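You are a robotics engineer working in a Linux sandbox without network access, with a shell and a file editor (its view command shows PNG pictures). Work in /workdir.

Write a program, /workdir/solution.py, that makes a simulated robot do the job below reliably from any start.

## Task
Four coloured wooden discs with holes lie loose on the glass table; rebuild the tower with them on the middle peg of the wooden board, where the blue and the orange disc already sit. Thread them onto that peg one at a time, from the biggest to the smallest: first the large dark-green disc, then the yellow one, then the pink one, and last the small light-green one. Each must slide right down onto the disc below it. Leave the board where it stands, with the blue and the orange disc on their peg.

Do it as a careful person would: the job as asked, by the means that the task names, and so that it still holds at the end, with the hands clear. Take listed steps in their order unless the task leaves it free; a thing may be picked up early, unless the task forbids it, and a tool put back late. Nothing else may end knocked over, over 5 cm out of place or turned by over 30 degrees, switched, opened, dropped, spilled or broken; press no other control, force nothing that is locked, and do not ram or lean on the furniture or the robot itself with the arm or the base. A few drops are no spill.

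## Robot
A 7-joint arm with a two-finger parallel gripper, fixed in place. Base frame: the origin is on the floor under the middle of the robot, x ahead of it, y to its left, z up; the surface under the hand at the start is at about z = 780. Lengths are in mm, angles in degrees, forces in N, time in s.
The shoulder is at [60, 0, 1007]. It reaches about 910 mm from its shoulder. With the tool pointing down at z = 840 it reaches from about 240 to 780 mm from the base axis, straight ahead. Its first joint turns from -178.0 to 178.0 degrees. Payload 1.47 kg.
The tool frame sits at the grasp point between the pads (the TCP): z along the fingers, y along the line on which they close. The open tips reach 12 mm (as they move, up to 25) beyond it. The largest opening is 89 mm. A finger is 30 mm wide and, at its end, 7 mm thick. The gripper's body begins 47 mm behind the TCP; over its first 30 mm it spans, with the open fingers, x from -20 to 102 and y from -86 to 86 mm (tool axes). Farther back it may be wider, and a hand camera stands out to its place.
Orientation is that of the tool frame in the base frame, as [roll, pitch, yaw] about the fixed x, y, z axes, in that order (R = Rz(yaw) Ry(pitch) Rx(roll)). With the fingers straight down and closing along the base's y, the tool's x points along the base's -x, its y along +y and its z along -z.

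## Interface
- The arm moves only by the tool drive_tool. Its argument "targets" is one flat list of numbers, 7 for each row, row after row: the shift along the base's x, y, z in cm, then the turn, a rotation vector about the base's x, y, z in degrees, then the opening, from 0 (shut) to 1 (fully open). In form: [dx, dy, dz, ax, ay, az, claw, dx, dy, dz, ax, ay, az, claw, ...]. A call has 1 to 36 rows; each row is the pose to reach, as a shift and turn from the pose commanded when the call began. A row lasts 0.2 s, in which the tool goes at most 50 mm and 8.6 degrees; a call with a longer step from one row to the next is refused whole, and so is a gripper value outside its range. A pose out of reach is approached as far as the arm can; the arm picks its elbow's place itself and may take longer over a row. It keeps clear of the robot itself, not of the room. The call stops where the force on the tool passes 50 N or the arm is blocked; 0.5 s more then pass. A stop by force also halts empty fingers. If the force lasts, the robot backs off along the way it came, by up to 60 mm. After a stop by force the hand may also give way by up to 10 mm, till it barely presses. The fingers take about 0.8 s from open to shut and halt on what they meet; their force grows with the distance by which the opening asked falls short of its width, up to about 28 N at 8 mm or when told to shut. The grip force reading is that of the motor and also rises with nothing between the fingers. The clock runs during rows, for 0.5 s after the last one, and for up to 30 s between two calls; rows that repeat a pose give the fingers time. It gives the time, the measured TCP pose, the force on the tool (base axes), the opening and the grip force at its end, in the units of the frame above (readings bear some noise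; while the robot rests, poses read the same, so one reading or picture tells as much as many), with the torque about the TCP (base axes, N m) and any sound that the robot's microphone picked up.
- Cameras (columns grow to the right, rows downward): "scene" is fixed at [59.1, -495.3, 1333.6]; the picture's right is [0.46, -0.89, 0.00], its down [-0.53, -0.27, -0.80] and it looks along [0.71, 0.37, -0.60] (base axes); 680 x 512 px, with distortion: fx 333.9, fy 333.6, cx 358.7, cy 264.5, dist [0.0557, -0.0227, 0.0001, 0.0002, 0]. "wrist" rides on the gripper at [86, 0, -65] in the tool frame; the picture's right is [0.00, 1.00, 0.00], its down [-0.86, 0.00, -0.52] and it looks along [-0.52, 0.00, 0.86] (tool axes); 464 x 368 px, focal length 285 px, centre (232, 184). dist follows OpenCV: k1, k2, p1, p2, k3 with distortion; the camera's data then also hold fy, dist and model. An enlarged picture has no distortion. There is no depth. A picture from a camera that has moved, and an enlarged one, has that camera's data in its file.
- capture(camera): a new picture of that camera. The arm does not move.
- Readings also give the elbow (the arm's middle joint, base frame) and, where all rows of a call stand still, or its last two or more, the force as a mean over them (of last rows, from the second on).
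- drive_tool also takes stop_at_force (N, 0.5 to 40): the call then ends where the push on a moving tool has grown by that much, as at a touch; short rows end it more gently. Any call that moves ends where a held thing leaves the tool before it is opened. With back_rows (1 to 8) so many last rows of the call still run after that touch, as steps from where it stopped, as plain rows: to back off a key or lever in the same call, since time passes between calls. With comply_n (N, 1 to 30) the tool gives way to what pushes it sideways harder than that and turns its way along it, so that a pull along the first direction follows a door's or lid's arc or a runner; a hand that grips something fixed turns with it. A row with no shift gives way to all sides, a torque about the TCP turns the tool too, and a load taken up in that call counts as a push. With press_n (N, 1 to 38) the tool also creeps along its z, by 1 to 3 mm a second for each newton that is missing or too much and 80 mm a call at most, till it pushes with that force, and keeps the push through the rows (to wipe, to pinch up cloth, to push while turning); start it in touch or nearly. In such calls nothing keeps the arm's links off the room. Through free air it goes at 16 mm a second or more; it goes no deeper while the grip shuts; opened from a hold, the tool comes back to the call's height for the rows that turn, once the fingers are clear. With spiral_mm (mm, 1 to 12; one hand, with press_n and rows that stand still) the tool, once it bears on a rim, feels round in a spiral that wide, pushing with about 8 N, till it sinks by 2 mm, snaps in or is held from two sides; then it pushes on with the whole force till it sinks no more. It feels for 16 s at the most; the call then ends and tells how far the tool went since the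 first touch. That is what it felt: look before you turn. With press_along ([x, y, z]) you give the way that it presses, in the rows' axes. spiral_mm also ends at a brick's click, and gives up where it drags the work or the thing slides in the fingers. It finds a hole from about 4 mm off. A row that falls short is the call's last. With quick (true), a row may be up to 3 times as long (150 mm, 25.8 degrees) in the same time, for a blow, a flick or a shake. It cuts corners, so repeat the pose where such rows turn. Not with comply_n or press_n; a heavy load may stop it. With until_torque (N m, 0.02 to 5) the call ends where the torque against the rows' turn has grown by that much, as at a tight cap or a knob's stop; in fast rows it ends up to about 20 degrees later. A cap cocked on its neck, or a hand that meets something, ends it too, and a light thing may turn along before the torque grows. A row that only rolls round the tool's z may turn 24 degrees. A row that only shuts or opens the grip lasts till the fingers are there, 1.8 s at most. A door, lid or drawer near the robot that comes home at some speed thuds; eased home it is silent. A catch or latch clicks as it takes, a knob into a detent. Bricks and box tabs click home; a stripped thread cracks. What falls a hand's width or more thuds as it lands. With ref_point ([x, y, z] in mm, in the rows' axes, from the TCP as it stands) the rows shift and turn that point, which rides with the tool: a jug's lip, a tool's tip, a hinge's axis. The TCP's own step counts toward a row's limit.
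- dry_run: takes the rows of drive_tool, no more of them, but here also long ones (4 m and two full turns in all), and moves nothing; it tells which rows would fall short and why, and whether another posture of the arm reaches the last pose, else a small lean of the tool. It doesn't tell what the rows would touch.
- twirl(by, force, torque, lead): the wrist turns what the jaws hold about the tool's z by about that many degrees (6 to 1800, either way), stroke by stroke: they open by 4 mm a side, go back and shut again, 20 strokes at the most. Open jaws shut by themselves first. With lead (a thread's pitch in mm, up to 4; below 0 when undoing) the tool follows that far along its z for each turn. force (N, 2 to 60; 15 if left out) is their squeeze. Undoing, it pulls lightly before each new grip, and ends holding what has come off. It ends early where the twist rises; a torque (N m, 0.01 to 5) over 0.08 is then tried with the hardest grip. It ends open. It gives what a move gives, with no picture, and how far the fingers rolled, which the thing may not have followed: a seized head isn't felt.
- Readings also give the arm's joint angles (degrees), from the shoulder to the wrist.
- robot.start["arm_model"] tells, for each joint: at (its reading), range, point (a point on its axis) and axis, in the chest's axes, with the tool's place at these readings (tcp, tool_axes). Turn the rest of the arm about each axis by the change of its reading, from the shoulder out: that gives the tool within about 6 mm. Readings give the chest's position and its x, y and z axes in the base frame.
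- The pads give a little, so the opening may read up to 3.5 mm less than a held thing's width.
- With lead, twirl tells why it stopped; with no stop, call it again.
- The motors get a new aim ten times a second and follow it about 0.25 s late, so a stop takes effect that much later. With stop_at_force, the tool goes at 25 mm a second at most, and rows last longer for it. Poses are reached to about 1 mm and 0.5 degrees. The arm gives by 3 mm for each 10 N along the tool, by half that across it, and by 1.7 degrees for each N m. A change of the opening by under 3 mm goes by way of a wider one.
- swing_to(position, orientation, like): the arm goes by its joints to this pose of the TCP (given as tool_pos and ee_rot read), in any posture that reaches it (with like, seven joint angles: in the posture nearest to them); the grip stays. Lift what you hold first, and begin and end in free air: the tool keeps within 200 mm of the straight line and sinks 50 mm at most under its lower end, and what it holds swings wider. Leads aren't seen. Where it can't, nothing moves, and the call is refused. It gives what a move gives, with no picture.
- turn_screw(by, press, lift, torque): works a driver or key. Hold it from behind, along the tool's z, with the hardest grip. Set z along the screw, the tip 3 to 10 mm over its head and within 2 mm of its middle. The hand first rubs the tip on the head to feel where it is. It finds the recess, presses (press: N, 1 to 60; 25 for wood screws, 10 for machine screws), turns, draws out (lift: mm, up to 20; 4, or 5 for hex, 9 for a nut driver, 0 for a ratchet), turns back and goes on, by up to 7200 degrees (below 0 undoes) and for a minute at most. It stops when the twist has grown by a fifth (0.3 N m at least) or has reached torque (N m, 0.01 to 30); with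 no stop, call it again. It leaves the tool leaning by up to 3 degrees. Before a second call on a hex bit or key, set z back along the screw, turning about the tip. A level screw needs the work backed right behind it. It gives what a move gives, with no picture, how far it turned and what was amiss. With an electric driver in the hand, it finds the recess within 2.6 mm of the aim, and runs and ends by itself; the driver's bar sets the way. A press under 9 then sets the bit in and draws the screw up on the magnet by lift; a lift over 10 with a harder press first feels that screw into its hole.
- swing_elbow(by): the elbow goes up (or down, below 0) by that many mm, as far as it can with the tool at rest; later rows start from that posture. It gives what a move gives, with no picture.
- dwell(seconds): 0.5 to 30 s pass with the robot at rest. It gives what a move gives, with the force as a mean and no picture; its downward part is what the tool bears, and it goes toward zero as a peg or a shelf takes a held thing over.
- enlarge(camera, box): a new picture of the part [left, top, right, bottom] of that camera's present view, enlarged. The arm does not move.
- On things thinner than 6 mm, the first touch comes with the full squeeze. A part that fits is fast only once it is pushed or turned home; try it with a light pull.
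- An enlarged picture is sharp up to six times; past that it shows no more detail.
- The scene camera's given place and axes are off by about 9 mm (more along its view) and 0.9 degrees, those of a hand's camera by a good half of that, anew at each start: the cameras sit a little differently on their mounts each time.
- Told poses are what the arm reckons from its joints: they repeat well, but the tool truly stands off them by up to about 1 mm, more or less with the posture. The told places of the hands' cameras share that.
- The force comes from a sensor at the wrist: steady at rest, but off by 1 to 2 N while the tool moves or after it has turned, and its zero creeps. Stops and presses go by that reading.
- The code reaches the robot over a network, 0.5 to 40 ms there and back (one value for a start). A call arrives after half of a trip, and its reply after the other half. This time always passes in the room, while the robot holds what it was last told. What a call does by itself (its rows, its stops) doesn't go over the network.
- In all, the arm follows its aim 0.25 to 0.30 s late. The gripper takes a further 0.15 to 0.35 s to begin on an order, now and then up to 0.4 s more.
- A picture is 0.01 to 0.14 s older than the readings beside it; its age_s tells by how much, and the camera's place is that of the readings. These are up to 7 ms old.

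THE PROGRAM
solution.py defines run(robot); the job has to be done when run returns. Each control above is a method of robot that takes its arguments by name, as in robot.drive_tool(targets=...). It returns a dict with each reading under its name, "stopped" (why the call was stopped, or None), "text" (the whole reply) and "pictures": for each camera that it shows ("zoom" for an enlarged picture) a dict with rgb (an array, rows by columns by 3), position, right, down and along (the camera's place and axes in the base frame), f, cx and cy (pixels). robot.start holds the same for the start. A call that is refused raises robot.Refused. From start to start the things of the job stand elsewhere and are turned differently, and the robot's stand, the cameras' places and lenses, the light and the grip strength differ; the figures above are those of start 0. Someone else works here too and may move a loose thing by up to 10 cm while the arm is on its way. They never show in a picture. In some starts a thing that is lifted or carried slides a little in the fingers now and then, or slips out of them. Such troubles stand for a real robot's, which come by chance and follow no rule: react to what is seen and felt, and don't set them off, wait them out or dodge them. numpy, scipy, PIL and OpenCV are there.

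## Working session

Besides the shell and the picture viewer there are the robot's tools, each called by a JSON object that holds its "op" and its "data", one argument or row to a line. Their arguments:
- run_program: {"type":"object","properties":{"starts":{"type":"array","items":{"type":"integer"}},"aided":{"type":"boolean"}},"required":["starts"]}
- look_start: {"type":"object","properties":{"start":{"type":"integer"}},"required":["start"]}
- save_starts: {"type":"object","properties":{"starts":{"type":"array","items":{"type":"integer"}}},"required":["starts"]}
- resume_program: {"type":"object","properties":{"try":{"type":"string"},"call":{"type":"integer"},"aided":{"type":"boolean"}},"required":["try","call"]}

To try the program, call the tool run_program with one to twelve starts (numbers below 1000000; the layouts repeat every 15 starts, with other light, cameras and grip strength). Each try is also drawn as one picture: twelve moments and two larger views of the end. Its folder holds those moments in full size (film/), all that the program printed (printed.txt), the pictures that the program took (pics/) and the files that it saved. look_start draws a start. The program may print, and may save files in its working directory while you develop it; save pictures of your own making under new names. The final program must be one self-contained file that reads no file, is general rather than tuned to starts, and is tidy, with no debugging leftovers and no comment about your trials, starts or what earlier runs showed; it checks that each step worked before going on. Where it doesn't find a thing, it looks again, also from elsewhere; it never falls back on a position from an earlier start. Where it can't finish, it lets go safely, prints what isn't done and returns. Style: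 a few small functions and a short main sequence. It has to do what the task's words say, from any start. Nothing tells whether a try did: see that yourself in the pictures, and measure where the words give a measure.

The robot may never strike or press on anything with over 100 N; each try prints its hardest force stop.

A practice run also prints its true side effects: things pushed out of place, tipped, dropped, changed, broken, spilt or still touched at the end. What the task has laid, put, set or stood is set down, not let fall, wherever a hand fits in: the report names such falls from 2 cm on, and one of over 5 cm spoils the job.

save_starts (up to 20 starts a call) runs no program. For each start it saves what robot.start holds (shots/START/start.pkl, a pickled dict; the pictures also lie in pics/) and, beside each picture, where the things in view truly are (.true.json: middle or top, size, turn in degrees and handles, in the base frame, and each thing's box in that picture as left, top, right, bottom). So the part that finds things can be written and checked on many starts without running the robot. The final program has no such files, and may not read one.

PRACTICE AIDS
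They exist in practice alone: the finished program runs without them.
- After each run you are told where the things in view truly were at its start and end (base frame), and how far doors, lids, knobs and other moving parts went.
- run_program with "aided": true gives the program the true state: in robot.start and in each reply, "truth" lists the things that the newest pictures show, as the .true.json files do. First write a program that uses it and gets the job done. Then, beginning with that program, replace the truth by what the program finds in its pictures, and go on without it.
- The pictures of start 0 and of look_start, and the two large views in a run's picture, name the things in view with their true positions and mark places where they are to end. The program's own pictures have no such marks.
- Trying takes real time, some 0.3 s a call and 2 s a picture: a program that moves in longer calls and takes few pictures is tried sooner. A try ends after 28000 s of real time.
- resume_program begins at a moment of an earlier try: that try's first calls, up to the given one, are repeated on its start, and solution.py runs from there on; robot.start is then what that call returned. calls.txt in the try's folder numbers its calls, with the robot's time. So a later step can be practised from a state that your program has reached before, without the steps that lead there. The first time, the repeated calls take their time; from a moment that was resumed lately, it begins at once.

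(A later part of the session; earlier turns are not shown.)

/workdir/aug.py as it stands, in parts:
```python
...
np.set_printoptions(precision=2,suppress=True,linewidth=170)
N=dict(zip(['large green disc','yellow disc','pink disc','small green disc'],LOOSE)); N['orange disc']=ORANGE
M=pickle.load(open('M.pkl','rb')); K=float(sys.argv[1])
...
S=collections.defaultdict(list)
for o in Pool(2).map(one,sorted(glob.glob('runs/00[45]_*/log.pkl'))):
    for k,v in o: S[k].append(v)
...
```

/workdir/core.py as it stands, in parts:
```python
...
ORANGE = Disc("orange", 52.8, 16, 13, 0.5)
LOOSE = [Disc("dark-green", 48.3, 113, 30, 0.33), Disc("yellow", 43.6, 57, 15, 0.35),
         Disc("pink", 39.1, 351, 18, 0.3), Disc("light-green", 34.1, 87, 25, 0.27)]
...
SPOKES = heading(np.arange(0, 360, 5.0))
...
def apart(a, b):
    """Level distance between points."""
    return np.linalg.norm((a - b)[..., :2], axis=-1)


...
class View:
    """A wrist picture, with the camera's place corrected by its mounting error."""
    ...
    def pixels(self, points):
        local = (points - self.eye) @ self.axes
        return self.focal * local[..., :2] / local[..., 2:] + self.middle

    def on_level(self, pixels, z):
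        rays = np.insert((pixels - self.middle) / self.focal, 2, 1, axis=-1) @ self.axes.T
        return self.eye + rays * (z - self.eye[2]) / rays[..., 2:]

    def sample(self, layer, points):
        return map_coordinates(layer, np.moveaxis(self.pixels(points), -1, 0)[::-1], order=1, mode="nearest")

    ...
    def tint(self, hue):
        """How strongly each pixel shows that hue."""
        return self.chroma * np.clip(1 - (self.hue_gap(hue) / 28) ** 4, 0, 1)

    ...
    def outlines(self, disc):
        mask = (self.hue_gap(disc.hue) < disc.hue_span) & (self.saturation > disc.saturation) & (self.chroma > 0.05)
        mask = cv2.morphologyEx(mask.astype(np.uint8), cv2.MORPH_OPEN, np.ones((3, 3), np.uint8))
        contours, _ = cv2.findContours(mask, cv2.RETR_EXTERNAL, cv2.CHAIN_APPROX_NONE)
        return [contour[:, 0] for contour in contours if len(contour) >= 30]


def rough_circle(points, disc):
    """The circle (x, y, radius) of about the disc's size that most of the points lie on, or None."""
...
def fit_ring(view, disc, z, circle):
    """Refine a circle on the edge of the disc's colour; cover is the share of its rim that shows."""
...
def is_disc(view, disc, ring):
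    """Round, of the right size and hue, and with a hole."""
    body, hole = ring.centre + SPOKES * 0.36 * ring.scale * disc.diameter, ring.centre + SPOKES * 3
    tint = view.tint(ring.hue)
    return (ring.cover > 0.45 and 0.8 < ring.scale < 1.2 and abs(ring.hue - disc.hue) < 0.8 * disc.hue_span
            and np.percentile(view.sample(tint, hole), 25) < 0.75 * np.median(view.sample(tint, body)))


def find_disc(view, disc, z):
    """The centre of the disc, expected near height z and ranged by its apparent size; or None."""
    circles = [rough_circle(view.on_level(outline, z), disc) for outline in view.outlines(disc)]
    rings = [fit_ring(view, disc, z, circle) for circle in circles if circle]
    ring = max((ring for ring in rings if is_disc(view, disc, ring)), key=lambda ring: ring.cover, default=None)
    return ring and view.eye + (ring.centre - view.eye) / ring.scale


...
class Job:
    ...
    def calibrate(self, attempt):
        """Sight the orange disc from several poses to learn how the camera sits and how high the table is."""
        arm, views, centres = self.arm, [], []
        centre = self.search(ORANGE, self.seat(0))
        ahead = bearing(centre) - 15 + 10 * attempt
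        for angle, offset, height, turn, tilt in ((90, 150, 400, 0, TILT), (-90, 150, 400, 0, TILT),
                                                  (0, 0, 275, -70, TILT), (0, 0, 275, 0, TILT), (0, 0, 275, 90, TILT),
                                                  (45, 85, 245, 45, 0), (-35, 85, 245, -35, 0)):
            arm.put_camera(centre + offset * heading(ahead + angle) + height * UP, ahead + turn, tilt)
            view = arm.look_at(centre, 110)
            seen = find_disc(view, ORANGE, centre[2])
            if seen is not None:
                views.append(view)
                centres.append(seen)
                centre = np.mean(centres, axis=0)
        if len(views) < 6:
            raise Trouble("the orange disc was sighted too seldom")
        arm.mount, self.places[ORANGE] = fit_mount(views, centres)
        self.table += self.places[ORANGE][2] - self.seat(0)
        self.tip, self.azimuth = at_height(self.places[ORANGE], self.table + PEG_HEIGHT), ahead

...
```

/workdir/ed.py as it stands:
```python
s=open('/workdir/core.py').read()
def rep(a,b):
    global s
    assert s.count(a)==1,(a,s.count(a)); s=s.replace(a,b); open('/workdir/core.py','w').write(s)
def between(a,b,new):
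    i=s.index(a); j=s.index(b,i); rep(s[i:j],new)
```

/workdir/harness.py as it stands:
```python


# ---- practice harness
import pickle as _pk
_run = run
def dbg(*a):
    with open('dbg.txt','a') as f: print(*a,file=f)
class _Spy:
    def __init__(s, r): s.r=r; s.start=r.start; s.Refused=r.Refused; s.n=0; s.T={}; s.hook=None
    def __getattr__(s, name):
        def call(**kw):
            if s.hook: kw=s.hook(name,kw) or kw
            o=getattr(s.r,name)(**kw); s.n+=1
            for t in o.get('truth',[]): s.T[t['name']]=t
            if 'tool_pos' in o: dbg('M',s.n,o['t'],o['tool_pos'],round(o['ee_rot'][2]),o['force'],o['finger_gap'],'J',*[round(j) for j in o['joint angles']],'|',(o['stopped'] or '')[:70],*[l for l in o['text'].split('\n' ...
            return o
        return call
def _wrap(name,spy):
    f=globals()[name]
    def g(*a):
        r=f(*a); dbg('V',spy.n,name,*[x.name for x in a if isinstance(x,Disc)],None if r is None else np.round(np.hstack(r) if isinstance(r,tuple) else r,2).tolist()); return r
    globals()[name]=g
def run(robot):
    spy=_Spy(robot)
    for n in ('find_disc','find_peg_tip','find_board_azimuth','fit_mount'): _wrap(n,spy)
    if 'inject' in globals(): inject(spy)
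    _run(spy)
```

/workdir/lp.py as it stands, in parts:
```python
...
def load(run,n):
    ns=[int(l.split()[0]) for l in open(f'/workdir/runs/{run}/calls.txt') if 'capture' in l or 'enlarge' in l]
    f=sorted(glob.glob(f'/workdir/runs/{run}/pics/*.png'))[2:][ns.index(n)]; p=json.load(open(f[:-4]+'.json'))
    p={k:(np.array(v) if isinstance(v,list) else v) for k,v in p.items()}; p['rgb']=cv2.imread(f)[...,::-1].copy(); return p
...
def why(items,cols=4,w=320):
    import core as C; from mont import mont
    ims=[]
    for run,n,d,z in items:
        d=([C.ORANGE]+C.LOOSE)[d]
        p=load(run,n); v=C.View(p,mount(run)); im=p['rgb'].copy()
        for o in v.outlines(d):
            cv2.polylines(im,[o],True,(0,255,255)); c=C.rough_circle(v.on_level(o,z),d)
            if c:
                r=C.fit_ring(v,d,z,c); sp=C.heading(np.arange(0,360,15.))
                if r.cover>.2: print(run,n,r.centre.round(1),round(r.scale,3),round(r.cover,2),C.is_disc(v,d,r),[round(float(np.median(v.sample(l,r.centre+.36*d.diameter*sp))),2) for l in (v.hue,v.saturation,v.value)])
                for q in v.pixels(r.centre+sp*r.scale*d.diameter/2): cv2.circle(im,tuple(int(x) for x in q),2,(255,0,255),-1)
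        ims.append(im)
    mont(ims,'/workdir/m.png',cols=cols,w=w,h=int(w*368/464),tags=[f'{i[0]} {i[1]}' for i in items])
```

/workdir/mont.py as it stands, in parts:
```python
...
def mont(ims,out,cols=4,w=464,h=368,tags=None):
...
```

```bash
cd /workdir && export OMP_NUM_THREADS=1; cat > t6.py <<'E'
from core import *
import core,pickle,glob,collections,sys
from multiprocessing import Pool
cv2.setNumThreads(1)
np.set_printoptions(precision=2,suppress=True,linewidth=170)
N=dict(zip(['large green disc','yellow disc','pink disc','small green disc'],LOOSE)); N['orange disc']=ORANGE
M=pickle.load(open('M.pkl','rb'))
def one(f):
    L=pickle.load(open(f,'rb')); s=int(f.split('start')[1].split('/')[0]); rng=np.random.default_rng(s); out=[]
    for i,(tag,pic,now,T) in enumerate(L):
      k=tag.split()[0]; n0=tag[len(k)+1:] or 'orange disc'
      if k not in('survey','cal','hover','hoverz','low','near','over','pegh'): continue
      for K in ((0,1,1,1.5) if k in('survey','hover') else (1,)):
        g=np.exp(K*rng.uniform(-.06,.06,3)+K*rng.uniform(-.35,.2)); im=pic['rgb']*g
        if K: im=cv2.GaussianBlur(im,(0,0),rng.uniform(.1,1.0))+rng.normal(0,rng.uniform(0,4),im.shape)
        v=View(dict(pic,rgb=im.clip(0,255).astype(np.uint8)),M[s])
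        n=list(N)[list(N).index(n0)-1] if k=='pegh' else n0
        for n in (list(N) if k in('survey','hover') else [n]):
            if n not in T: continue
            d=N[n]; c=np.array(T[n]['centre'])
            for o in v.outlines(d):
                ci=rough_circle(v.on_level(o,c[2]),d)
                if not ci: continue
                r=fit_ring(v,d,c[2],ci)
                if r.cover<.3 or not .75<r.scale<1.25: continue
                t=v.tint(r.hue); b=v.sample(t,r.centre+SPOKES*.36*r.scale*d.diameter); b2=v.sample(t,r.centre+SPOKES*.3*r.scale*d.diameter); b3=v.sample(t,r.centre+SPOKES*.45*r.scale*d.diameter)
                out.append((k,n,apart(r.centre,c)<15,is_disc(v,d,r),s,i,r.cover,np.median(b),np.percentile(b,30)/np.percentile(b,80),np.median(b2)/np.median(b3),np.median(v.sample(v.saturation,r.centre+SPOKES*.36*r.scale*d.diameter))-d.saturation))
    return out
O=sum(Pool(2).map(one,sorted(glob.glob('runs/00[45]_*/log.pkl'))),[])
S=collections.defaultdict(list)
for o in O: S[(o[2],o[0] if o[2] else o[1])].append(o[6:])
for k in sorted(S): a=np.array(S[k]); print(k,len(a),'min',a.min(0),'max',a.max(0))
for o in O:
    if not o[2] and o[3]: print(o[:6],np.array(o[6:]))
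E
python t6.py
```

```text
(np.False_, 'orange disc') 148 min [ 0.31  0.03  0.    0.   -0.36] max [1.   0.76 0.99 1.16 0.27]
(np.False_, 'pink disc') 95 min [ 0.31  0.02  0.    0.   -0.22] max [0.85 0.8  0.99 1.24 0.5 ]
(np.False_, 'small green disc') 23 min [ 0.33  0.    0.    0.   -0.11] max [0.79 0.73 0.98 1.17 0.55]
(np.False_, 'yellow disc') 185 min [ 0.31  0.03  0.07  0.51 -0.23] max [0.99 0.98 0.99 1.45 0.64]
(np.True_, 'cal') 105 min [0.88 0.3  0.71 0.65 0.11] max [1.   0.75 0.92 1.03 0.31]
(np.True_, 'hover') 391 min [ 0.31  0.    0.    0.   -0.06] max [1.   0.77 1.   1.33 0.5 ]
(np.True_, 'hoverz') 60 min [1.   0.16 0.81 0.86 0.15] max [1.   0.69 0.96 1.1  0.46]
(np.True_, 'low') 60 min [0.97 0.12 0.77 0.82 0.2 ] max [1.   0.64 0.94 1.11 0.51]
(np.True_, 'near') 58 min [0.62 0.13 0.68 1.05 0.18] max [0.83 0.6  0.87 1.31 0.5 ]
(np.True_, 'over') 60 min [0.62 0.13 0.71 1.   0.2 ] max [0.86 0.51 0.86 1.33 0.51]
(np.True_, 'pegh') 60 min [0.82 0.15 0.55 0.63 0.15] max [1.   0.69 0.86 0.96 0.4 ]
(np.True_, 'survey') 646 min [ 0.32  0.    0.     nan -0.3 ] max [1.   0.79 0.98  nan 0.47]
('survey', 'orange disc', np.False_, np.True_, 3, 0) [0.46 0.14 0.   0.02 0.03]
('survey', 'yellow disc', np.False_, np.True_, 20, 0) [0.93 0.24 0.9  1.41 0.09]
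('survey', 'yellow disc', np.False_, np.True_, 20, 2) [0.97 0.19 0.86 1.45 0.06]
('survey', 'pink disc', np.False_, np.True_, 24, 0) [0.47 0.12 0.   0.01 0.05]/workdir/t6.py:27: RuntimeWarning: invalid value encountered in scalar divide
  out.append((k,n,apart(r.centre,c)<15,is_disc(v,d,r),s,i,r.cover,np.median(b),np.percentile(b,30)/np.percentile(b,80),np.median(b2)/np.median(b3),np.median(v.sample(v.saturation,r.centre+SPOKES*.36*r.scale*d.diameter))-d.saturation))
```

```bash
cd /workdir && export OMP_NUM_THREADS=1; sed -i 's/^for o in O: S\[/for o in O:\n  if o[3]: S[/' t6.py && python - <<'E'
s=open('/workdir/t6.py').read()
s=s.replace("                out.append((k,n,","                if is_disc(v,d,r) and apart(r.centre,c)>15:\n                    u=v.pixels(r.centre).astype(int); I=np.pad(im.clip(0,255).astype(np.uint8),((40,40),(40,40),(0,0))); cv2.imwrite(f'/tmp/fp_{s}_{i}_{n[:4]}.png',I[u[1]:u[1]+80,u[0]:u[0]+80,::-1])\n                out.append((k,n,")
s+="\nfrom mont import mont\nF=sorted(glob.glob('/tmp/fp_*.png')); mont([cv2.imread(f)[...,::-1] for f in F],'m.png',cols=4,w=240,h=240,tags=[f[8:] for f in F])\n"
open('/workdir/t6.py','w').write(s)
E
python t6.py 2>/dev/null
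```

```text
(np.False_, 'orange disc') 1 min [0.46 0.14 0.   0.02 0.03] max [0.46 0.14 0.   0.02 0.03]
(np.False_, 'pink disc') 1 min [0.47 0.12 0.   0.01 0.05] max [0.47 0.12 0.   0.01 0.05]
(np.False_, 'yellow disc') 2 min [0.93 0.19 0.86 1.41 0.06] max [0.97 0.24 0.9  1.45 0.09]
(np.True_, 'cal') 105 min [0.88 0.3  0.71 0.65 0.11] max [1.   0.75 0.92 1.03 0.31]
(np.True_, 'hover') 352 min [0.46 0.02 0.   0.   0.06] max [1.   0.77 0.95 1.33 0.44]
(np.True_, 'hoverz') 60 min [1.   0.16 0.81 0.86 0.15] max [1.   0.69 0.96 1.1  0.46]
(np.True_, 'low') 60 min [0.97 0.12 0.77 0.82 0.2 ] max [1.   0.64 0.94 1.11 0.51]
(np.True_, 'near') 58 min [0.62 0.13 0.68 1.05 0.18] max [0.83 0.6  0.87 1.31 0.5 ]
(np.True_, 'over') 60 min [0.62 0.13 0.71 1.   0.2 ] max [0.86 0.51 0.86 1.33 0.51]
(np.True_, 'pegh') 60 min [0.82 0.15 0.55 0.63 0.15] max [1.   0.69 0.86 0.96 0.4 ]
(np.True_, 'survey') 627 min [ 0.49  0.01  0.02  0.74 -0.28] max [1.   0.79 0.98 1.51 0.47]
('survey', 'orange disc', np.False_, np.True_, 3, 0) [0.46 0.14 0.   0.02 0.03]
('survey', 'yellow disc', np.False_, np.True_, 20, 0) [0.93 0.24 0.9  1.41 0.09]
('survey', 'yellow disc', np.False_, np.True_, 20, 2) [0.97 0.19 0.86 1.45 0.06]
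('survey', 'pink disc', np.False_, np.True_, 24, 0) [0.47 0.12 0.   0.01 0.05]
```

View /workdir/m.png

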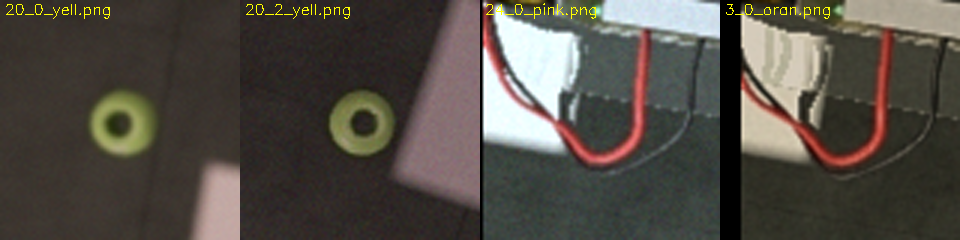

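```bash
cd /workdir && export OMP_NUM_THREADS=1; python - <<'E'
from ed import *
between('def is_disc(','def find_disc(','''def is_disc(view, disc, ring):
    """Round, of the right size and hue, with a solid body and a hole."""
    tint = view.tint(ring.hue)
    body = np.median(view.sample(tint, ring.centre + SPOKES * 0.31 * ring.scale * disc.diameter))
    hole = np.percentile(view.sample(tint, ring.centre + SPOKES * 3), 25)
    return (ring.cover > 0.45 and 0.88 < ring.scale < 1.2 and abs(ring.hue - disc.hue) < 0.8 * disc.hue_span
            and body > 0.05 and hole < 0.75 * body)


''')
E
python t6.py 2>/dev/null; python aug.py 0 | head -3;  python aug.py 1 | head -5; python aug.py 1.6 | head -12
```

```text
(np.True_, 'cal') 105 min [0.88 0.3  0.71 0.65 0.11] max [1.   0.75 0.92 1.03 0.31]
(np.True_, 'hover') 347 min [0.49 0.11 0.   0.07 0.06] max [1.   0.77 0.95 1.33 0.44]
(np.True_, 'hoverz') 60 min [1.   0.16 0.81 0.86 0.15] max [1.   0.69 0.96 1.1  0.46]
(np.True_, 'low') 60 min [0.97 0.12 0.77 0.82 0.2 ] max [1.   0.64 0.94 1.11 0.51]
(np.True_, 'near') 58 min [0.62 0.13 0.68 1.05 0.18] max [0.83 0.6  0.87 1.31 0.5 ]
(np.True_, 'over') 60 min [0.62 0.13 0.71 1.   0.2 ] max [0.86 0.51 0.86 1.33 0.51]
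(np.True_, 'pegh') 60 min [0.82 0.15 0.55 0.63 0.15] max [1.   0.69 0.86 0.96 0.4 ]
(np.True_, 'survey') 621 min [ 0.5   0.17  0.57  0.74 -0.  ] max [1.   0.79 0.98 1.51 0.47]
0 bad
cal | orange  xy<1.9 z -2.3..1.8
hover | large g xy<2.2 z -4.2..4.0 | pink di xy<2.5 z -0.2..10.6 | small g xy<1.8 z -2.9..4.8 | yellow  xy<2.9 z -3.5..1.4
0 bad
cal | orange  xy<2.0 z -2.1..2.4
hover | large g xy<2.0 z -2.2..4.2 | pink di xy<2.4 z 0.6..8.5 | small g xy<1.8 z -2.7..4.2 | yellow  xy<3.0 z -3.4..9.7
hoverz | large g xy<2.1 z -1.0..1.2 | pink di xy<2.1 z -1.2..1.3 | small g xy<1.6 z -1.4..0.6 | yellow  xy<2.1 z -1.8..0.5
low | large g xy<1.8 z -0.9..0.8 | pink di xy<1.9 z -1.6..0.5 | small g xy<1.7 z -1.4..0.3 | yellow  xy<1.9 z -1.1..0.4
6 bad
19 54 over small green miss [1.14 0.96 0.98]
20 26 low yellow disc miss [1.1  0.92 1.06]
20 42 pegh yellow disc miss [0.96 0.86 0.88]
27 54 over small green miss [0.64 0.69 0.66]
29 2 survey orange disc miss [1.31 1.24 1.24]
29 6 cal orange disc miss [1.44 1.46 1.28]
cal | orange  xy<2.0 z -1.9..1.9
hover | large g xy<1.9 z -2.7..4.1 | pink di xy<2.3 z 0.1..11.3 | small g xy<2.1 z -3.1..8.2 | yellow  xy<3.1 z -3.3..13.0
hoverz | large g xy<2.0 z -1.1..1.5 | pink di xy<2.1 z -1.3..1.6 | small g xy<1.6 z -1.2..1.0 | yellow  xy<2.1 z -1.8..0.7
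low | large g xy<1.9 z -1.2..0.8 | pink di xy<1.9 z -1.6..0.5 | small g xy<1.7 z -1.5..0.2 | yellow  xy<1.9 z -1.0..0.6
near | large g xy<2.1 z -3.3..0.6 | pink di xy<1.8 z -1.7..0.8 | small g xy<1.9 z -2.2..0.4 | yellow  xy<2.1 z -1.4..0.3
```

```bash
cd /workdir && cat core.py harness.py > solution.py
```

```text
(no output)
```

{"op": "run_program", "data": {
  "starts": [150,151,152,153,154,155,156,158,159,160,161,164]
}}

```text
start 150: the program ran to its end; ended at 182 s after 126 calls; force stops 0; side effects: none; picture: runs/008_start150/film.png
truly, at the start (base frame, mm): large green disc middle [632.0, -117.0, 788.0], turned -147.0 degrees; middle peg top [521.0, 125.0, 792.0], turned -92.0 degrees; yellow disc middle [348.0, 40.0, 788.0], turned 32.0 degrees; pink disc middle [507.0, 522.0, 788.0], turned -157.0 degrees; small green disc middle [478.0, 399.0, 788.0], turned 42.0 degrees; orange disc middle [522.0, 126.0, 815.0], turned -73.0 degrees; blue disc middle [521.0, 125.0, 800.0], turned -90.0 degrees; wooden peg board middle [521.0, 125.0, 852.0], turned -92.0 degrees
truly, at the end (base frame, mm): large green disc middle [522.0, 126.0, 831.0], turned -136.0 degrees; middle peg top [521.0, 125.0, 792.0], turned -92.0 degrees; yellow disc middle [521.0, 126.0, 846.0], turned 134.0 degrees; pink disc middle [522.0, 126.0, 861.0], turned 152.0 degrees; small green disc middle [522.0, 126.0, 876.0], turned -4.0 degrees; orange disc middle [523.0, 126.0, 815.0], turned -73.0 degrees; blue disc middle [521.0, 125.0, 800.0], turned -90.0 degrees; wooden peg board middle [521.0, 125.0, 852.0], turned -92.0 degrees; terminal cover middle [653.0, 367.0, 816.0], turned to -0.0 degrees (shut 0.0, open 85.0); mains cord middle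 [773.0, 29.0, 783.0]; red stop button middle [681.0, 473.0, 869.0], slid to 0.0 (shut 0.0, open 4.0)
truly, parts that move: terminal cover turns from 0 (shut) to 85 (open) degrees: -0 at the start, -0 to -0 on the way, -0 at the end; red stop button slides from 0 (shut) to 4 (open) mm: 0 at the start, 0 to 0 on the way, 0 at the end
The tower is rebuilt.

start 151: the program ran to its end; ended at 218 s after 150 calls; force stops 0; side effects: none; picture: runs/008_start151/film.png
truly, at the start (base frame, mm): large green disc middle [689.0, -178.0, 788.0], turned 161.0 degrees; middle peg top [571.0, 75.0, 792.0], turned -92.0 degrees; yellow disc middle [494.0, -144.0, 788.0], turned 15.0 degrees; pink disc middle [567.0, 436.0, 788.0], turned -165.0 degrees; small green disc middle [399.0, 296.0, 788.0], turned 131.0 degrees; orange disc middle [572.0, 76.0, 815.0], turned -73.0 degrees; blue disc middle [571.0, 75.0, 800.0], turned -90.0 degrees; wooden peg board middle [571.0, 75.0, 852.0], turned -92.0 degrees
truly, at the end (base frame, mm): large green disc middle [572.0, 76.0, 831.0], turned 175.0 degrees; middle peg top [571.0, 76.0, 792.0], turned -92.0 degrees; yellow disc middle [570.0, 77.0, 846.0], turned -47.0 degrees; pink disc middle [572.0, 76.0, 861.0], turned 153.0 degrees; small green disc middle [572.0, 76.0, 876.0], turned 134.0 degrees; orange disc middle [572.0, 76.0, 815.0], turned -73.0 degrees; blue disc middle [571.0, 75.0, 800.0], turned -90.0 degrees; wooden peg board middle [571.0, 76.0, 852.0], turned -92.0 degrees; terminal cover middle [703.0, 317.0, 816.0], turned to -0.0 degrees (shut 0.0, open 85.0); mains cord middle [823.0, -21.0, 783.0]; red stop button middle [731.0, 423.0, 869.0], slid to 0.0 (shut 0.0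, open 4.0)
truly, parts that move: terminal cover turns from 0 (shut) to 85 (open) degrees: -0 at the start, -0 to -0 on the way, -0 at the end; red stop button slides from 0 (shut) to 4 (open) mm: 0 at the start, 0 to 0 on the way, 0 at the end
Trying again: stopped in row 15: the force on the tool changed by as much as was asked; the commanded pose now lies on the row's line, as far along as the tool got
The tower is rebuilt.

start 152: the program ran to its end; ended at 176 s after 126 calls; force stops 0; side effects: none; picture: runs/008_start152/film.png
truly, at the start (base frame, mm): large green disc middle [616.0, 30.0, 788.0], turned -160.0 degrees; middle peg top [521.0, 175.0, 792.0], turned -92.0 degrees; yellow disc middle [356.0, 150.0, 788.0], turned -21.0 degrees; pink disc middle [471.0, 548.0, 788.0], turned 59.0 degrees; small green disc middle [449.0, 342.0, 788.0], turned -17.0 degrees; orange disc middle [522.0, 176.0, 815.0], turned -73.0 degrees; blue disc middle [521.0, 175.0, 800.0], turned -90.0 degrees; wooden peg board middle [521.0, 175.0, 852.0], turned -92.0 degrees; terminal cover middle [653.0, 417.0, 816.0], turned to -0.0 degrees (shut 0.0, open 85.0); red stop button middle [681.0, 523.0, 869.0], slid to 0.0 (shut 0.0, open 4.0); power unit middle [723.0, 464.0, 818.0], turned -90.0 degrees; black capacitor middle [785.0, 508.0, 863.0], turned -90.0 degrees; mains cord middle [773.0, 79.0, 783.0]
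truly, at the end (base frame, mm): large green disc middle [521.0, 176.0, 831.0], turned 142.0 degrees; middle peg top [521.0, 175.0, 792.0], turned -92.0 degrees; yellow disc middle [521.0, 176.0, 846.0], turned 44.0 degrees; pink disc middle [522.0, 175.0, 861.0], turned 4.0 degrees; small green disc middle [522.0, 176.0, 876.0], turned -60.0 degrees; orange disc middle [522.0, 176.0, 815.0], turned -73.0 degrees; blue disc middle [521.0, 175.0, 800.0], turned -90.0 degrees; wooden peg board middle [521.0, 175.0, 852.0], turned -92.0 degrees; terminal cover middle [653.0, 417.0, 816.0], turned to -0.0 degrees (shut 0.0, open 85.0); mains cord middle [773.0, 79.0, 783.0]; red stop button middle [681.0, 523.0, 869.0], slid to 0.0 (shut 0.0, open 4.0)
truly, parts that move: terminal cover turns from 0 (shut) to 85 (open) degrees: -0 at the start, -0 to -0 on the way, -0 at the end; red stop button slides from 0 (shut) to 4 (open) mm: 0 at the start, 0 to 0 on the way, 0 at the end
The tower is rebuilt.

start 153: the program ran to its end; ended at 182 s after 128 calls; force stops 0; side effects: none; picture: runs/008_start153/film.png
truly, at the start (base frame, mm): large green disc middle [658.0, 5.0, 788.0], turned 130.0 degrees; middle peg top [471.0, 175.0, 792.0], turned -92.0 degrees; yellow disc middle [327.0, -32.0, 788.0], turned -154.0 degrees; pink disc middle [423.0, 562.0, 788.0], turned -26.0 degrees; small green disc middle [371.0, 418.0, 788.0], turned 176.0 degrees; orange disc middle [472.0, 176.0, 815.0], turned -73.0 degrees; blue disc middle [471.0, 175.0, 800.0], turned -90.0 degrees; wooden peg board middle [471.0, 175.0, 852.0], turned -92.0 degrees
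truly, at the end (base frame, mm): large green disc middle [471.0, 176.0, 831.0], turned 100.0 degrees; middle peg top [471.0, 175.0, 792.0], turned -92.0 degrees; yellow disc middle [472.0, 175.0, 846.0], turned 82.0 degrees; pink disc middle [471.0, 176.0, 861.0], turned -86.0 degrees; small green disc middle [471.0, 176.0, 876.0], turned 120.0 degrees; orange disc middle [472.0, 176.0, 815.0], turned -73.0 degrees; blue disc middle [471.0, 175.0, 800.0], turned -90.0 degrees; wooden peg board middle [471.0, 175.0, 852.0], turned -92.0 degrees; terminal cover middle [603.0, 417.0, 816.0], turned to -0.0 degrees (shut 0.0, open 85.0); mains cord middle [723.0, 79.0, 783.0]; red stop button middle [631.0, 523.0, 869.0], slid to 0.0 (shut 0.0, open 4.0)
truly, parts that move: terminal cover turns from 0 (shut) to 85 (open) degrees: -0 at the start, -0 to -0 on the way, -0 at the end; red stop button slides from 0 (shut) to 4 (open) mm: 0 at the start, 0 to 0 on the way, 0 at the end; servo flange turns from 0 (shut) to 360 (open) degrees: 0 at the start, 0 to 0 on the way, 0 at the end
The tower is rebuilt.

start 154: the program ran to its end; ended at 174 s after 126 calls; force stops 0; side effects: none; picture: runs/008_start154/film.png
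truly, at the start (base frame, mm): large green disc middle [688.0, -70.0, 788.0], turned 78.0 degrees; middle peg top [471.0, 175.0, 792.0], turned -92.0 degrees; yellow disc middle [349.0, -109.0, 788.0], turned -173.0 degrees; pink disc middle [390.0, 463.0, 788.0], turned 130.0 degrees; small green disc middle [333.0, 331.0, 788.0], turned -174.0 degrees; orange disc middle [472.0, 176.0, 815.0], turned -73.0 degrees; blue disc middle [471.0, 175.0, 800.0], turned -90.0 degrees; wooden peg board middle [471.0, 175.0, 852.0], turned -92.0 degrees
truly, at the end (base frame, mm): large green disc middle [472.0, 175.0, 831.0], turned 84.0 degrees; middle peg top [471.0, 175.0, 792.0], turned -92.0 degrees; yellow disc middle [472.0, 175.0, 846.0], turned 103.0 degrees; pink disc middle [471.0, 174.0, 861.0], turned 73.0 degrees; small green disc middle [471.0, 176.0, 876.0], turned -166.0 degrees; orange disc middle [472.0, 176.0, 815.0], turned -73.0 degrees; blue disc middle [471.0, 175.0, 800.0], turned -90.0 degrees; wooden peg board middle [471.0, 175.0, 852.0], turned -92.0 degrees; terminal cover middle [603.0, 417.0, 816.0], turned to -0.0 degrees (shut 0.0, open 85.0); mains cord middle [723.0, 79.0, 783.0]; red stop button middle [631.0, 523.0, 869.0], slid to 0.0 (shut 0.0, open 4.0)
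truly, parts that move: terminal cover turns from 0 (shut) to 85 (open) degrees: -0 at the start, -0 to -0 on the way, -0 at the end; red stop button slides from 0 (shut) to 4 (open) mm: 0 at the start, 0 to 0 on the way, 0 at the end
The tower is rebuilt.

start 155: the program ran to its end; ended at 186 s after 134 calls; force stops 0; side effects: none; picture: runs/008_start155/film.png
truly, at the start (base frame, mm): large green disc middle [634.0, 69.0, 788.0], turned 157.0 degrees; middle peg top [521.0, 125.0, 792.0], turned -92.0 degrees; yellow disc middle [392.0, -65.0, 788.0], turned 163.0 degrees; pink disc middle [500.0, 539.0, 788.0], turned -92.0 degrees; small green disc middle [465.0, 356.0, 788.0], turned 15.0 degrees; orange disc middle [522.0, 126.0, 815.0], turned -73.0 degrees; blue disc middle [521.0, 125.0, 800.0], turned -90.0 degrees; wooden peg board middle [521.0, 125.0, 852.0], turned -92.0 degrees; terminal cover middle [653.0, 367.0, 816.0], turned to -0.0 degrees (shut 0.0, open 85.0); red stop button middle [680.0, 473.0, 869.0], slid to 0.0 (shut 0.0, open 4.0); power unit middle [723.0, 414.0, 818.0], turned -90.0 degrees; mains cord middle [773.0, 29.0, 783.0]
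truly, at the end (base frame, mm): large green disc middle [521.0, 127.0, 831.0], turned 58.0 degrees; middle peg top [521.0, 126.0, 792.0], turned -92.0 degrees; yellow disc middle [521.0, 126.0, 846.0], turned 73.0 degrees; pink disc middle [522.0, 127.0, 861.0], turned -138.0 degrees; small green disc middle [522.0, 128.0, 876.0], turned -28.0 degrees; orange disc middle [522.0, 127.0, 815.0], turned -73.0 degrees; blue disc middle [521.0, 126.0, 800.0], turned -90.0 degrees; wooden peg board middle [521.0, 126.0, 852.0], turned -92.0 degrees; terminal cover middle [653.0, 367.0, 816.0], turned to -0.0 degrees (shut 0.0, open 85.0); mains cord middle [773.0, 29.0, 783.0]; red stop button middle [680.0, 473.0, 869.0], slid to 0.0 (shut 0.0, open 4.0)
truly, parts that move: terminal cover turns from 0 (shut) to 85 (open) degrees: -0 at the start, -0 to -0 on the way, -0 at the end; red stop button slides from 0 (shut) to 4 (open) mm: 0 at the start, 0 to 0 on the way, 0 at the end
The tower is rebuilt.

start 156: the program ran to its end; ended at 179 s after 126 calls; force stops 0; side effects: none; picture: runs/008_start156/film.png
truly, at the start (base frame, mm): large green disc middle [680.0, 107.0, 788.0], turned -75.0 degrees; middle peg top [471.0, 175.0, 792.0], turned -92.0 degrees; yellow disc middle [395.0, 19.0, 788.0], turned -25.0 degrees; pink disc middle [430.0, 573.0, 788.0], turned 109.0 degrees; small green disc middle [396.0, 475.0, 788.0], turned -76.0 degrees; orange disc middle [472.0, 176.0, 815.0], turned -73.0 degrees; blue disc middle [471.0, 175.0, 800.0], turned -90.0 degrees; terminal cover middle [603.0, 417.0, 816.0], turned to -0.0 degrees (shut 0.0, open 85.0); wooden peg board middle [471.0, 175.0, 852.0], turned -92.0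 degrees; red stop button middle [630.0, 523.0, 869.0], slid to 0.0 (shut 0.0, open 4.0); power unit middle [673.0, 464.0, 818.0], turned -90.0 degrees; black capacitor middle [735.0, 508.0, 863.0], turned -90.0 degrees
truly, at the end (base frame, mm): large green disc middle [471.0, 176.0, 831.0], turned -157.0 degrees; middle peg top [471.0, 175.0, 792.0], turned -92.0 degrees; yellow disc middle [471.0, 176.0, 846.0], turned -122.0 degrees; pink disc middle [471.0, 175.0, 861.0], turned 49.0 degrees; small green disc middle [471.0, 176.0, 876.0], turned -135.0 degrees; orange disc middle [473.0, 176.0, 815.0], turned -73.0 degrees; blue disc middle [471.0, 175.0, 800.0], turned -90.0 degrees; wooden peg board middle [471.0, 175.0, 852.0], turned -92.0 degrees; terminal cover middle [603.0, 417.0, 816.0], turned to -0.0 degrees (shut 0.0, open 85.0); mains cord middle [723.0, 79.0, 783.0]; red stop button middle [630.0, 523.0, 869.0], slid to 0.0 (shut 0.0, open 4.0)
truly, parts that move: terminal cover turns from 0 (shut) to 85 (open) degrees: -0 at the start, -0 to -0 on the way, -0 at the end; red stop button slides from 0 (shut) to 4 (open) mm: 0 at the start, 0 to 0 on the way, 0 at the end
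The tower is rebuilt.

start 158: the program ran to its end; ended at 172 s after 126 calls; force stops 0; side effects: none; picture: runs/008_start158/film.png
truly, at the start (base frame, mm): large green disc middle [653.0, -53.0, 788.0], turned 159.0 degrees; middle peg top [521.0, 125.0, 792.0], turned -92.0 degrees; yellow disc middle [451.0, -134.0, 788.0], turned -69.0 degrees; pink disc middle [495.0, 455.0, 788.0], turned -109.0 degrees; small green disc middle [413.0, 371.0, 788.0], turned -108.0 degrees
truly, at the end (base frame, mm): large green disc middle [521.0, 127.0, 831.0], turned 133.0 degrees; middle peg top [521.0, 125.0, 792.0], turned -92.0 degrees; yellow disc middle [521.0, 125.0, 846.0], turned -115.0 degrees; pink disc middle [522.0, 125.0, 861.0], turned -160.0 degrees; small green disc middle [521.0, 126.0, 876.0], turned -157.0 degrees; orange disc middle [522.0, 126.0, 815.0], turned -73.0 degrees; blue disc middle [521.0, 125.0, 800.0], turned -90.0 degrees; wooden peg board middle [521.0, 125.0, 852.0], turned -92.0 degrees; terminal cover middle [653.0, 367.0, 816.0], turned to -0.0 degrees (shut 0.0, open 85.0); mains cord middle [773.0, 29.0, 783.0]; red stop button middle [681.0, 473.0, 869.0], slid to 0.0 (shut 0.0, open 4.0)
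truly, parts that move: terminal cover turns from 0 (shut) to 85 (open) degrees: -0 at the start, -0 to -0 on the way, -0 at the end; red stop button slides from 0 (shut) to 4 (open) mm: 0 at the start, 0 to 0 on the way, 0 at the end
The tower is rebuilt.

start 159: the program ran to its end; ended at 180 s after 127 calls; force stops 0; side effects: none; picture: runs/008_start159/film.png
truly, at the start (base frame, mm): large green disc middle [720.0, -2.0, 788.0], turned 33.0 degrees; middle peg top [471.0, 175.0, 792.0], turned -92.0 degrees; yellow disc middle [408.0, -39.0, 788.0], turned 102.0 degrees; pink disc middle [438.0, 521.0, 788.0], turned -137.0 degrees; small green disc middle [296.0, 398.0, 788.0], turned 92.0 degrees; terminal cover middle [603.0, 417.0, 816.0], turned to -0.0 degrees (shut 0.0, open 85.0); orange disc middle [472.0, 176.0, 815.0], turned -73.0 degrees; red stop button middle [630.0, 523.0, 869.0], slid to 0.0 (shut 0.0, open 4.0); blue disc middle [471.0, 175.0, 800.0], turned -90.0 degrees; wooden peg board middle [471.0, 175.0, 852.0], turned -92.0 degrees; power unit middle [673.0, 464.0, 818.0], turned -90.0 degrees; black capacitor middle [735.0, 508.0, 863.0], turned -90.0 degrees
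truly, at the end (base frame, mm): large green disc middle [471.0, 176.0, 831.0], turned 11.0 degrees; middle peg top [472.0, 175.0, 792.0], turned -92.0 degrees; yellow disc middle [471.0, 175.0, 846.0], turned 15.0 degrees; pink disc middle [472.0, 177.0, 861.0], turned 164.0 degrees; small green disc middle [471.0, 176.0, 876.0], turned 73.0 degrees; orange disc middle [473.0, 176.0, 815.0], turned -73.0 degrees; blue disc middle [471.0, 175.0, 800.0], turned -90.0 degrees; wooden peg board middle [472.0, 175.0, 852.0], turned -92.0 degrees; terminal cover middle [603.0, 417.0, 816.0], turned to -0.0 degrees (shut 0.0, open 85.0); mains cord middle [723.0, 79.0, 783.0]; red stop button middle [630.0, 523.0, 869.0], slid to 0.0 (shut 0.0, open 4.0)
truly, parts that move: terminal cover turns from 0 (shut) to 85 (open) degrees: -0 at the start, -0 to -0 on the way, -0 at the end; red stop button slides from 0 (shut) to 4 (open) mm: 0 at the start, 0 to 0 on the way, 0 at the end
The tower is rebuilt.

start 160: the program ran to its end; ended at 175 s after 125 calls; force stops 0; side effects: none; picture: runs/008_start160/film.png
truly, at the start (base frame, mm): large green disc middle [667.0, 99.0, 788.0], turned 155.0 degrees; middle peg top [571.0, 125.0, 792.0], turned -92.0 degrees; yellow disc middle [532.0, -58.0, 788.0], turned 154.0 degrees; pink disc middle [555.0, 501.0, 788.0], turned -59.0 degrees; small green disc middle [440.0, 285.0, 788.0], turned -109.0 degrees; orange disc middle [572.0, 126.0, 815.0], turned -73.0 degrees; blue disc middle [571.0, 125.0, 800.0], turned -90.0 degrees; wooden peg board middle [571.0, 125.0, 852.0], turned -92.0 degrees; terminal cover middle [703.0, 367.0, 816.0], turned to -0.0 degrees (shut 0.0, open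 85.0); red stop button middle [731.0, 473.0, 869.0], slid to 0.0 (shut 0.0, open 4.0)
truly, at the end (base frame, mm): large green disc middle [572.0, 127.0, 831.0], turned 54.0 degrees; middle peg top [572.0, 126.0, 792.0], turned -92.0 degrees; yellow disc middle [571.0, 127.0, 846.0], turned 123.0 degrees; pink disc middle [572.0, 126.0, 861.0], turned -107.0 degrees; small green disc middle [572.0, 127.0, 876.0], turned -109.0 degrees; orange disc middle [573.0, 127.0, 815.0], turned -73.0 degrees; blue disc middle [572.0, 126.0, 800.0], turned -90.0 degrees; wooden peg board middle [572.0, 126.0, 852.0], turned -92.0 degrees; terminal cover middle [703.0, 367.0, 816.0], turned to -0.0 degrees (shut 0.0, open 85.0); mains cord middle [823.0, 29.0, 783.0]
truly, parts that move: terminal cover turns from 0 (shut) to 85 (open) degrees: -0 at the start, -0 to -0 on the way, -0 at the end; red stop button slides from 0 (shut) to 4 (open) mm: 0 at the start, 0 to 0 on the way, 0 at the end
The tower is rebuilt.

start 161: the program ran to its end; ended at 171 s after 124 calls; force stops 0; side effects: none; picture: runs/008_start161/film.png
truly, at the start (base frame, mm): large green disc middle [724.0, -73.0, 788.0], turned -139.0 degrees; middle peg top [521.0, 175.0, 792.0], turned -92.0 degrees; yellow disc middle [373.0, -84.0, 788.0], turned 80.0 degrees; pink disc middle [514.0, 475.0, 788.0], turned -139.0 degrees; small green disc middle [433.0, 426.0, 788.0], turned -102.0 degrees; orange disc middle [522.0, 176.0, 815.0], turned -73.0 degrees; blue disc middle [521.0, 175.0, 800.0], turned -90.0 degrees; wooden peg board middle [521.0, 175.0, 852.0], turned -92.0 degrees; terminal cover middle [653.0, 417.0, 816.0], turned to -0.0 degrees (shut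 0.0, open 85.0)
truly, at the end (base frame, mm): large green disc middle [522.0, 175.0, 831.0], turned -136.0 degrees; middle peg top [522.0, 176.0, 792.0], turned -92.0 degrees; yellow disc middle [521.0, 177.0, 846.0], turned -5.0 degrees; pink disc middle [522.0, 176.0, 861.0], turned -157.0 degrees; small green disc middle [522.0, 175.0, 876.0], turned -153.0 degrees; orange disc middle [523.0, 176.0, 815.0], turned -73.0 degrees; blue disc middle [522.0, 175.0, 800.0], turned -90.0 degrees; wooden peg board middle [522.0, 176.0, 852.0], turned -92.0 degrees; terminal cover middle [653.0, 417.0, 816.0], turned to -0.0 degrees (shut 0.0, open 85.0); mains cord middle [773.0, 79.0, 783.0]; red stop button middle [681.0, 523.0, 869.0], slid to 0.0 (shut 0.0, open 4.0)
truly, parts that move: terminal cover turns from 0 (shut) to 85 (open) degrees: -0 at the start, -0 to -0 on the way, -0 at the end; red stop button slides from 0 (shut) to 4 (open) mm: 0 at the start, 0 to 0 on the way, 0 at the end
The tower is rebuilt.

start 164: the program ran to its end; ended at 192 s after 152 calls; force stops 0; side effects: none; picture: runs/008_start164/film.png
truly, at the start (base frame, mm): large green disc middle [610.0, 25.0, 788.0], turned 109.0 degrees; middle peg top [471.0, 175.0, 792.0], turned -92.0 degrees; yellow disc middle [394.0, -85.0, 788.0], turned -109.0 degrees; pink disc middle [459.0, 511.0, 788.0], turned -79.0 degrees; small green disc middle [311.0, 413.0, 788.0], turned -69.0 degrees; orange disc middle [472.0, 176.0, 815.0], turned -73.0 degrees; blue disc middle [471.0, 175.0, 800.0], turned -90.0 degrees; wooden peg board middle [471.0, 175.0, 852.0], turned -92.0 degrees
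truly, at the end (base frame, mm): large green disc middle [471.0, 177.0, 831.0], turned 74.0 degrees; middle peg top [472.0, 176.0, 792.0], turned -92.0 degrees; yellow disc middle [472.0, 176.0, 846.0], turned 171.0 degrees; pink disc middle [473.0, 175.0, 861.0], turned -88.0 degrees; small green disc middle [311.0, 413.0, 788.0], turned -69.0 degrees; orange disc middle [473.0, 176.0, 815.0], turned -73.0 degrees; blue disc middle [472.0, 175.0, 800.0], turned -90.0 degrees; wooden peg board middle [472.0, 176.0, 852.0], turned -92.0 degrees; terminal cover middle [603.0, 417.0, 816.0], turned to -0.0 degrees (shut 0.0, open 85.0); red stop button middle [631.0, 523.0, 869.0], slid to 0.0 (shut 0.0, open 4.0); power unit middle [673.0, 464.0, 818.0], turned -90.0 degrees; black capacitor middle [735.0, 508.0, 863.0], turned -90.0 degrees; mains cord middle [723.0, 79.0, 783.0]
truly, parts that move: terminal cover turns from 0 (shut) to 85 (open) degrees: -0 at the start, -0 to -0 on the way, -0 at the end; red stop button slides from 0 (shut) to 4 (open) mm: 0 at the start, 0 to 0 on the way, 0 at the end; servo flange turns from 0 (shut) to 360 (open) degrees: 0 at the start, 0 to 0 on the way, 0 at the end
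Trying again: a pose is out of reach
Trying again: a pose is out of reach
Trying again: a pose is out of reach
Trying again: a pose is out of reach
Trying again: a pose is out of reach
Trying again: a pose is out of reach
Trying again: a pose is out of reach
Stopped: a pose is out of reach. Discs not on the tower: light-green.
```

```bash
cd /workdir && tail -42 runs/008_start164/dbg.txt | cut -c1-150 | head -32; echo; grep -n -B14 -A8 'row 15' runs/008_start151/dbg.txt | cut -c1-150; python -c "
import pickle; s=pickle.load(open('shots/0/start.pkl','rb')); print([ (j['range']) for j in s['arm_model']['joints']] if 'joints' in s['arm_model'] else s['arm_model'])"
```

```text
M 111 152.7 [428.7, 178.1, 977.6] -2 [0.1, 0.2, 0.2] 52.0 J 164 43 -131 155 27 28 14 | 
V 112 find_disc light-green None
M 113 154.1 [377.4, 278.9, 978.1] 8 [0.2, -0.1, 0.3] 52.0 J 175 41 -126 151 20 28 26 | 
M 114 154.8 [377.6, 278.5, 977.9] 8 [-0.2, -0.1, 0.2] 52.0 J 175 41 -126 152 20 28 26 | 
M 115 155.6 [377.6, 278.5, 978.0] 8 [-0.1, 0.1, 0.4] 52.0 J 175 41 -126 152 20 28 26 | 
M 116 157.1 [377.6, 278.5, 977.9] 8 [-0.1, 0.1, 0.1] 52.0 J 175 41 -126 152 20 28 26 | 
M 117 158.5 [428.5, 178.1, 977.0] -2 [-0.2, 0.2, 0.6] 52.0 J 164 43 -130 155 27 28 15 | 
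V 118 find_disc light-green None
M 119 159.9 [378.3, 278.3, 977.7] 8 [-0.1, 0.0, 0.0] 52.0 J 175 41 -126 151 20 29 26 | 
M 120 160.7 [378.3, 278.3, 977.6] 7 [0.1, -0.1, 0.0] 52.0 J 175 41 -126 151 20 29 26 | 
M 121 161.4 [378.3, 278.3, 977.7] 7 [-0.1, -0.1, 0.1] 52.0 J 175 41 -126 151 20 29 26 | 
M 122 162.9 [378.3, 278.3, 977.7] 7 [0.1, -0.1, -0.1] 52.0 J 175 41 -126 151 20 29 26 | 
M 123 164.3 [428.2, 178.1, 977.9] -2 [-0.2, 0.2, 0.1] 52.0 J 164 44 -130 155 27 28 15 | 
V 124 find_disc light-green None
M 125 165.7 [378.1, 277.3, 978.1] 8 [0.2, 0.4, 0.1] 52.0 J 175 41 -126 151 20 29 26 | 
M 126 166.4 [378.2, 276.8, 977.8] 8 [0.0, 0.1, 0.1] 52.0 J 175 41 -126 152 20 29 26 | 
M 127 167.2 [378.3, 276.8, 977.9] 8 [-0.1, 0.3, 0.1] 52.0 J 175 41 -126 151 20 29 26 | 
M 128 168.7 [378.3, 276.8, 977.9] 8 [-0.4, 0.0, 0.3] 52.0 J 175 41 -126 151 20 29 26 | 
M 129 170.1 [429.0, 178.0, 977.2] -2 [-0.1, 0.2, -0.1] 52.0 J 164 43 -130 155 27 28 15 | 
V 130 find_disc light-green None
M 131 171.5 [378.5, 276.1, 977.4] 8 [-0.2, -0.1, 0.1] 52.0 J 175 42 -126 152 20 28 26 | 
M 132 172.2 [378.6, 275.7, 977.2] 8 [-0.3, -0.2, 0.1] 52.0 J 175 42 -126 152 20 28 26 | 
M 133 173.0 [378.6, 275.7, 977.3] 8 [-0.1, -0.1, -0.2] 52.0 J 175 42 -126 152 20 28 26 | 
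M 134 174.5 [378.6, 275.7, 977.3] 8 [-0.2, -0.2, 0.2] 52.0 J 175 42 -126 152 20 28 26 | 
M 135 175.9 [428.7, 178.0, 977.7] -2 [0.5, 0.2, 0.2] 52.0 J 164 43 -130 155 27 28 15 | 
V 136 find_disc light-green None
M 137 177.3 [377.6, 278.4, 977.7] 8 [0.3, 0.5, 0.4] 52.0 J 175 41 -126 151 20 29 26 | 
M 138 178.1 [377.7, 278.2, 977.6] 8 [0.2, 0.3, 0.5] 52.0 J 175 41 -126 151 20 29 26 | 
M 139 178.8 [377.7, 278.2, 977.7] 8 [0.4, 0.1, 0.5] 52.0 J 175 41 -126 151 20 29 26 | 
M 140 180.3 [377.7, 278.2, 977.7] 8 [0.4, 0.1, 0.3] 52.0 J 175 41 -126 151 20 29 26 | 
M 141 181.7 [429.2, 177.6, 978.5] -2 [0.0, -0.3, 0.2] 52.0 J 164 43 -130 155 27 28 15 | 
V 142 find_disc light-green None

56-M 49 74.4 [491.6, -143.9, 831.2] 26 [-0.3, 0.3, 0.0] 61.6 J 62 -72 -97 142 -78 37 -9 | 
57-V 50 find_disc yellow [493.41, -143.85, 787.88]
58-M 51 76.0 [491.9, -145.4, 812.7] 26 [0.1, 0.2, -0.2] 61.6 J 63 -72 -101 141 -82 34 -7 | 
59-M 52 78.1 [490.8, -145.6, 805.7] 27 [-0.4, -0.3, 0.5] 61.6 J 63 -72 -102 141 -83 34 -8 | stopped in row 8: the force on the tool changed by as much
60-M 53 78.8 [491.3, -144.4, 809.0] 27 [-0.1, -0.3, -0.1] 61.6 J 63 -72 -102 141 -83 34 -8 | 
61-M 54 80.7 [491.3, -144.4, 809.0] 27 [-0.1, -0.2, -0.3] 43.2 J 63 -72 -102 141 -83 34 -8 | 
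62-M 55 82.7 [491.1, -144.5, 977.7] 26 [-0.3, -0.4, -0.3] 43.2 J 57 -70 -72 138 -56 52 -13 | 
63-M 56 85.1 [526.1, 78.1, 977.3] -2 [0.1, -0.1, 0.0] 41.2 J 70 -32 -56 142 -66 36 60 | 
64-V 57 find_disc dark-green [571.86, 76.45, 827.81]
65-V 57 find_peg_tip dark-green [570.64, 75.95, 924.43]
66-V 58 find_board_azimuth -2.17
67-V 59 find_disc yellow [527.06, 78.97, 957.29]
68-M 60 86.6 [569.6, 73.7, 958.7] -2 [-0.2, -0.5, -0.1] 41.2 J 80 -20 -71 136 -62 26 58 | 
69-V 61 find_disc yellow [570.78, 75.41, 938.03]
70:M 62 90.2 [569.5, 75.1, 934.9] -2 [0.3, 0.1, 0.4] 41.2 J 83 -15 -76 138 -62 19 60 | stopped in row 15: the force on the tool changed by as much as 
71-M 63 91.7 [569.6, 75.0, 934.9] -2 [0.2, 0.2, -0.3] 41.2 J 83 -15 -76 138 -62 19 60 | 
72-M 64 93.5 [568.8, 75.0, 976.9] -2 [0.4, 0.2, -0.3] 41.2 J 78 -22 -67 136 -60 30 56 | 
73-M 65 96.3 [491.3, -144.3, 977.3] 27 [0.0, -0.1, -0.1] 40.4 J 56 -68 -72 138 -55 51 -13 | 
74-M 66 103.8 [491.2, -146.3, 825.5] 26 [-0.2, 0.1, -0.2] 40.4 J 62 -68 -99 142 -77 33 -10 | 
75-M 67 106.5 [492.1, -145.2, 813.8] 26 [-0.1, -0.7, 0.1] 20.4 J 64 -68 -102 142 -80 30 -8 | stopped in row 11: the force on the tool changed by as mu
76-M 68 107.9 [491.8, -145.1, 813.5] 26 [-0.2, 0.1, 0.0] 55.5 J 64 -68 -102 142 -80 30 -8 | 
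77-M 69 109.9 [492.1, -144.5, 978.1] 26 [0.0, 0.2, 0.1] 55.5 J 56 -68 -72 138 -54 51 -14 | 
78-M 70 111.8 [525.5, 77.2, 976.6] -2 [0.2, 0.3, 0.2] 55.5 J 66 -29 -53 143 -62 33 59 | 
{'at': [-91.98, -47.46, 46.06, 122.01, 32.21, 94.44, 125.84], 'range': [[-175.0, 175.0], [-116.0, 118.0], [-175.0, 175.0], [-3.0, 181.0], [-175.0, 175.0], [-95.0, 178.0], [-175.0, 175.0]], 'point': [[60.0, 0.0, 0.0], [60.0, 0.0, 0.0], [67.5, 215.8, 198.1], [104.4, 189.8, 224.9], [334.6, -59.1, 316.1], [334.6, -59.1, 316.1], [379.0, -120.5, 219.0]], 'axis': [[0.0, 0.0, 1.0], [0.9994, -0.0346, 0.0], [0.0255, 0.7364, 0.6761], [0.7103, 0.4626, -0.5306], [0.583, -0.809, 0.0752], [0.8112, 0.5847, 0.0011], [-0.0005, 0.0025, -1.0]], 'slides': [False, False, False, False, False, False, False], 'tcp': [379.0, -120.2, 69.2], 'tool_axes': [[-1.0, 0.001, 0.0005], [0.001, 1.0, 0.0025], [-0.0005, 0.0025, -1.0]]}
```

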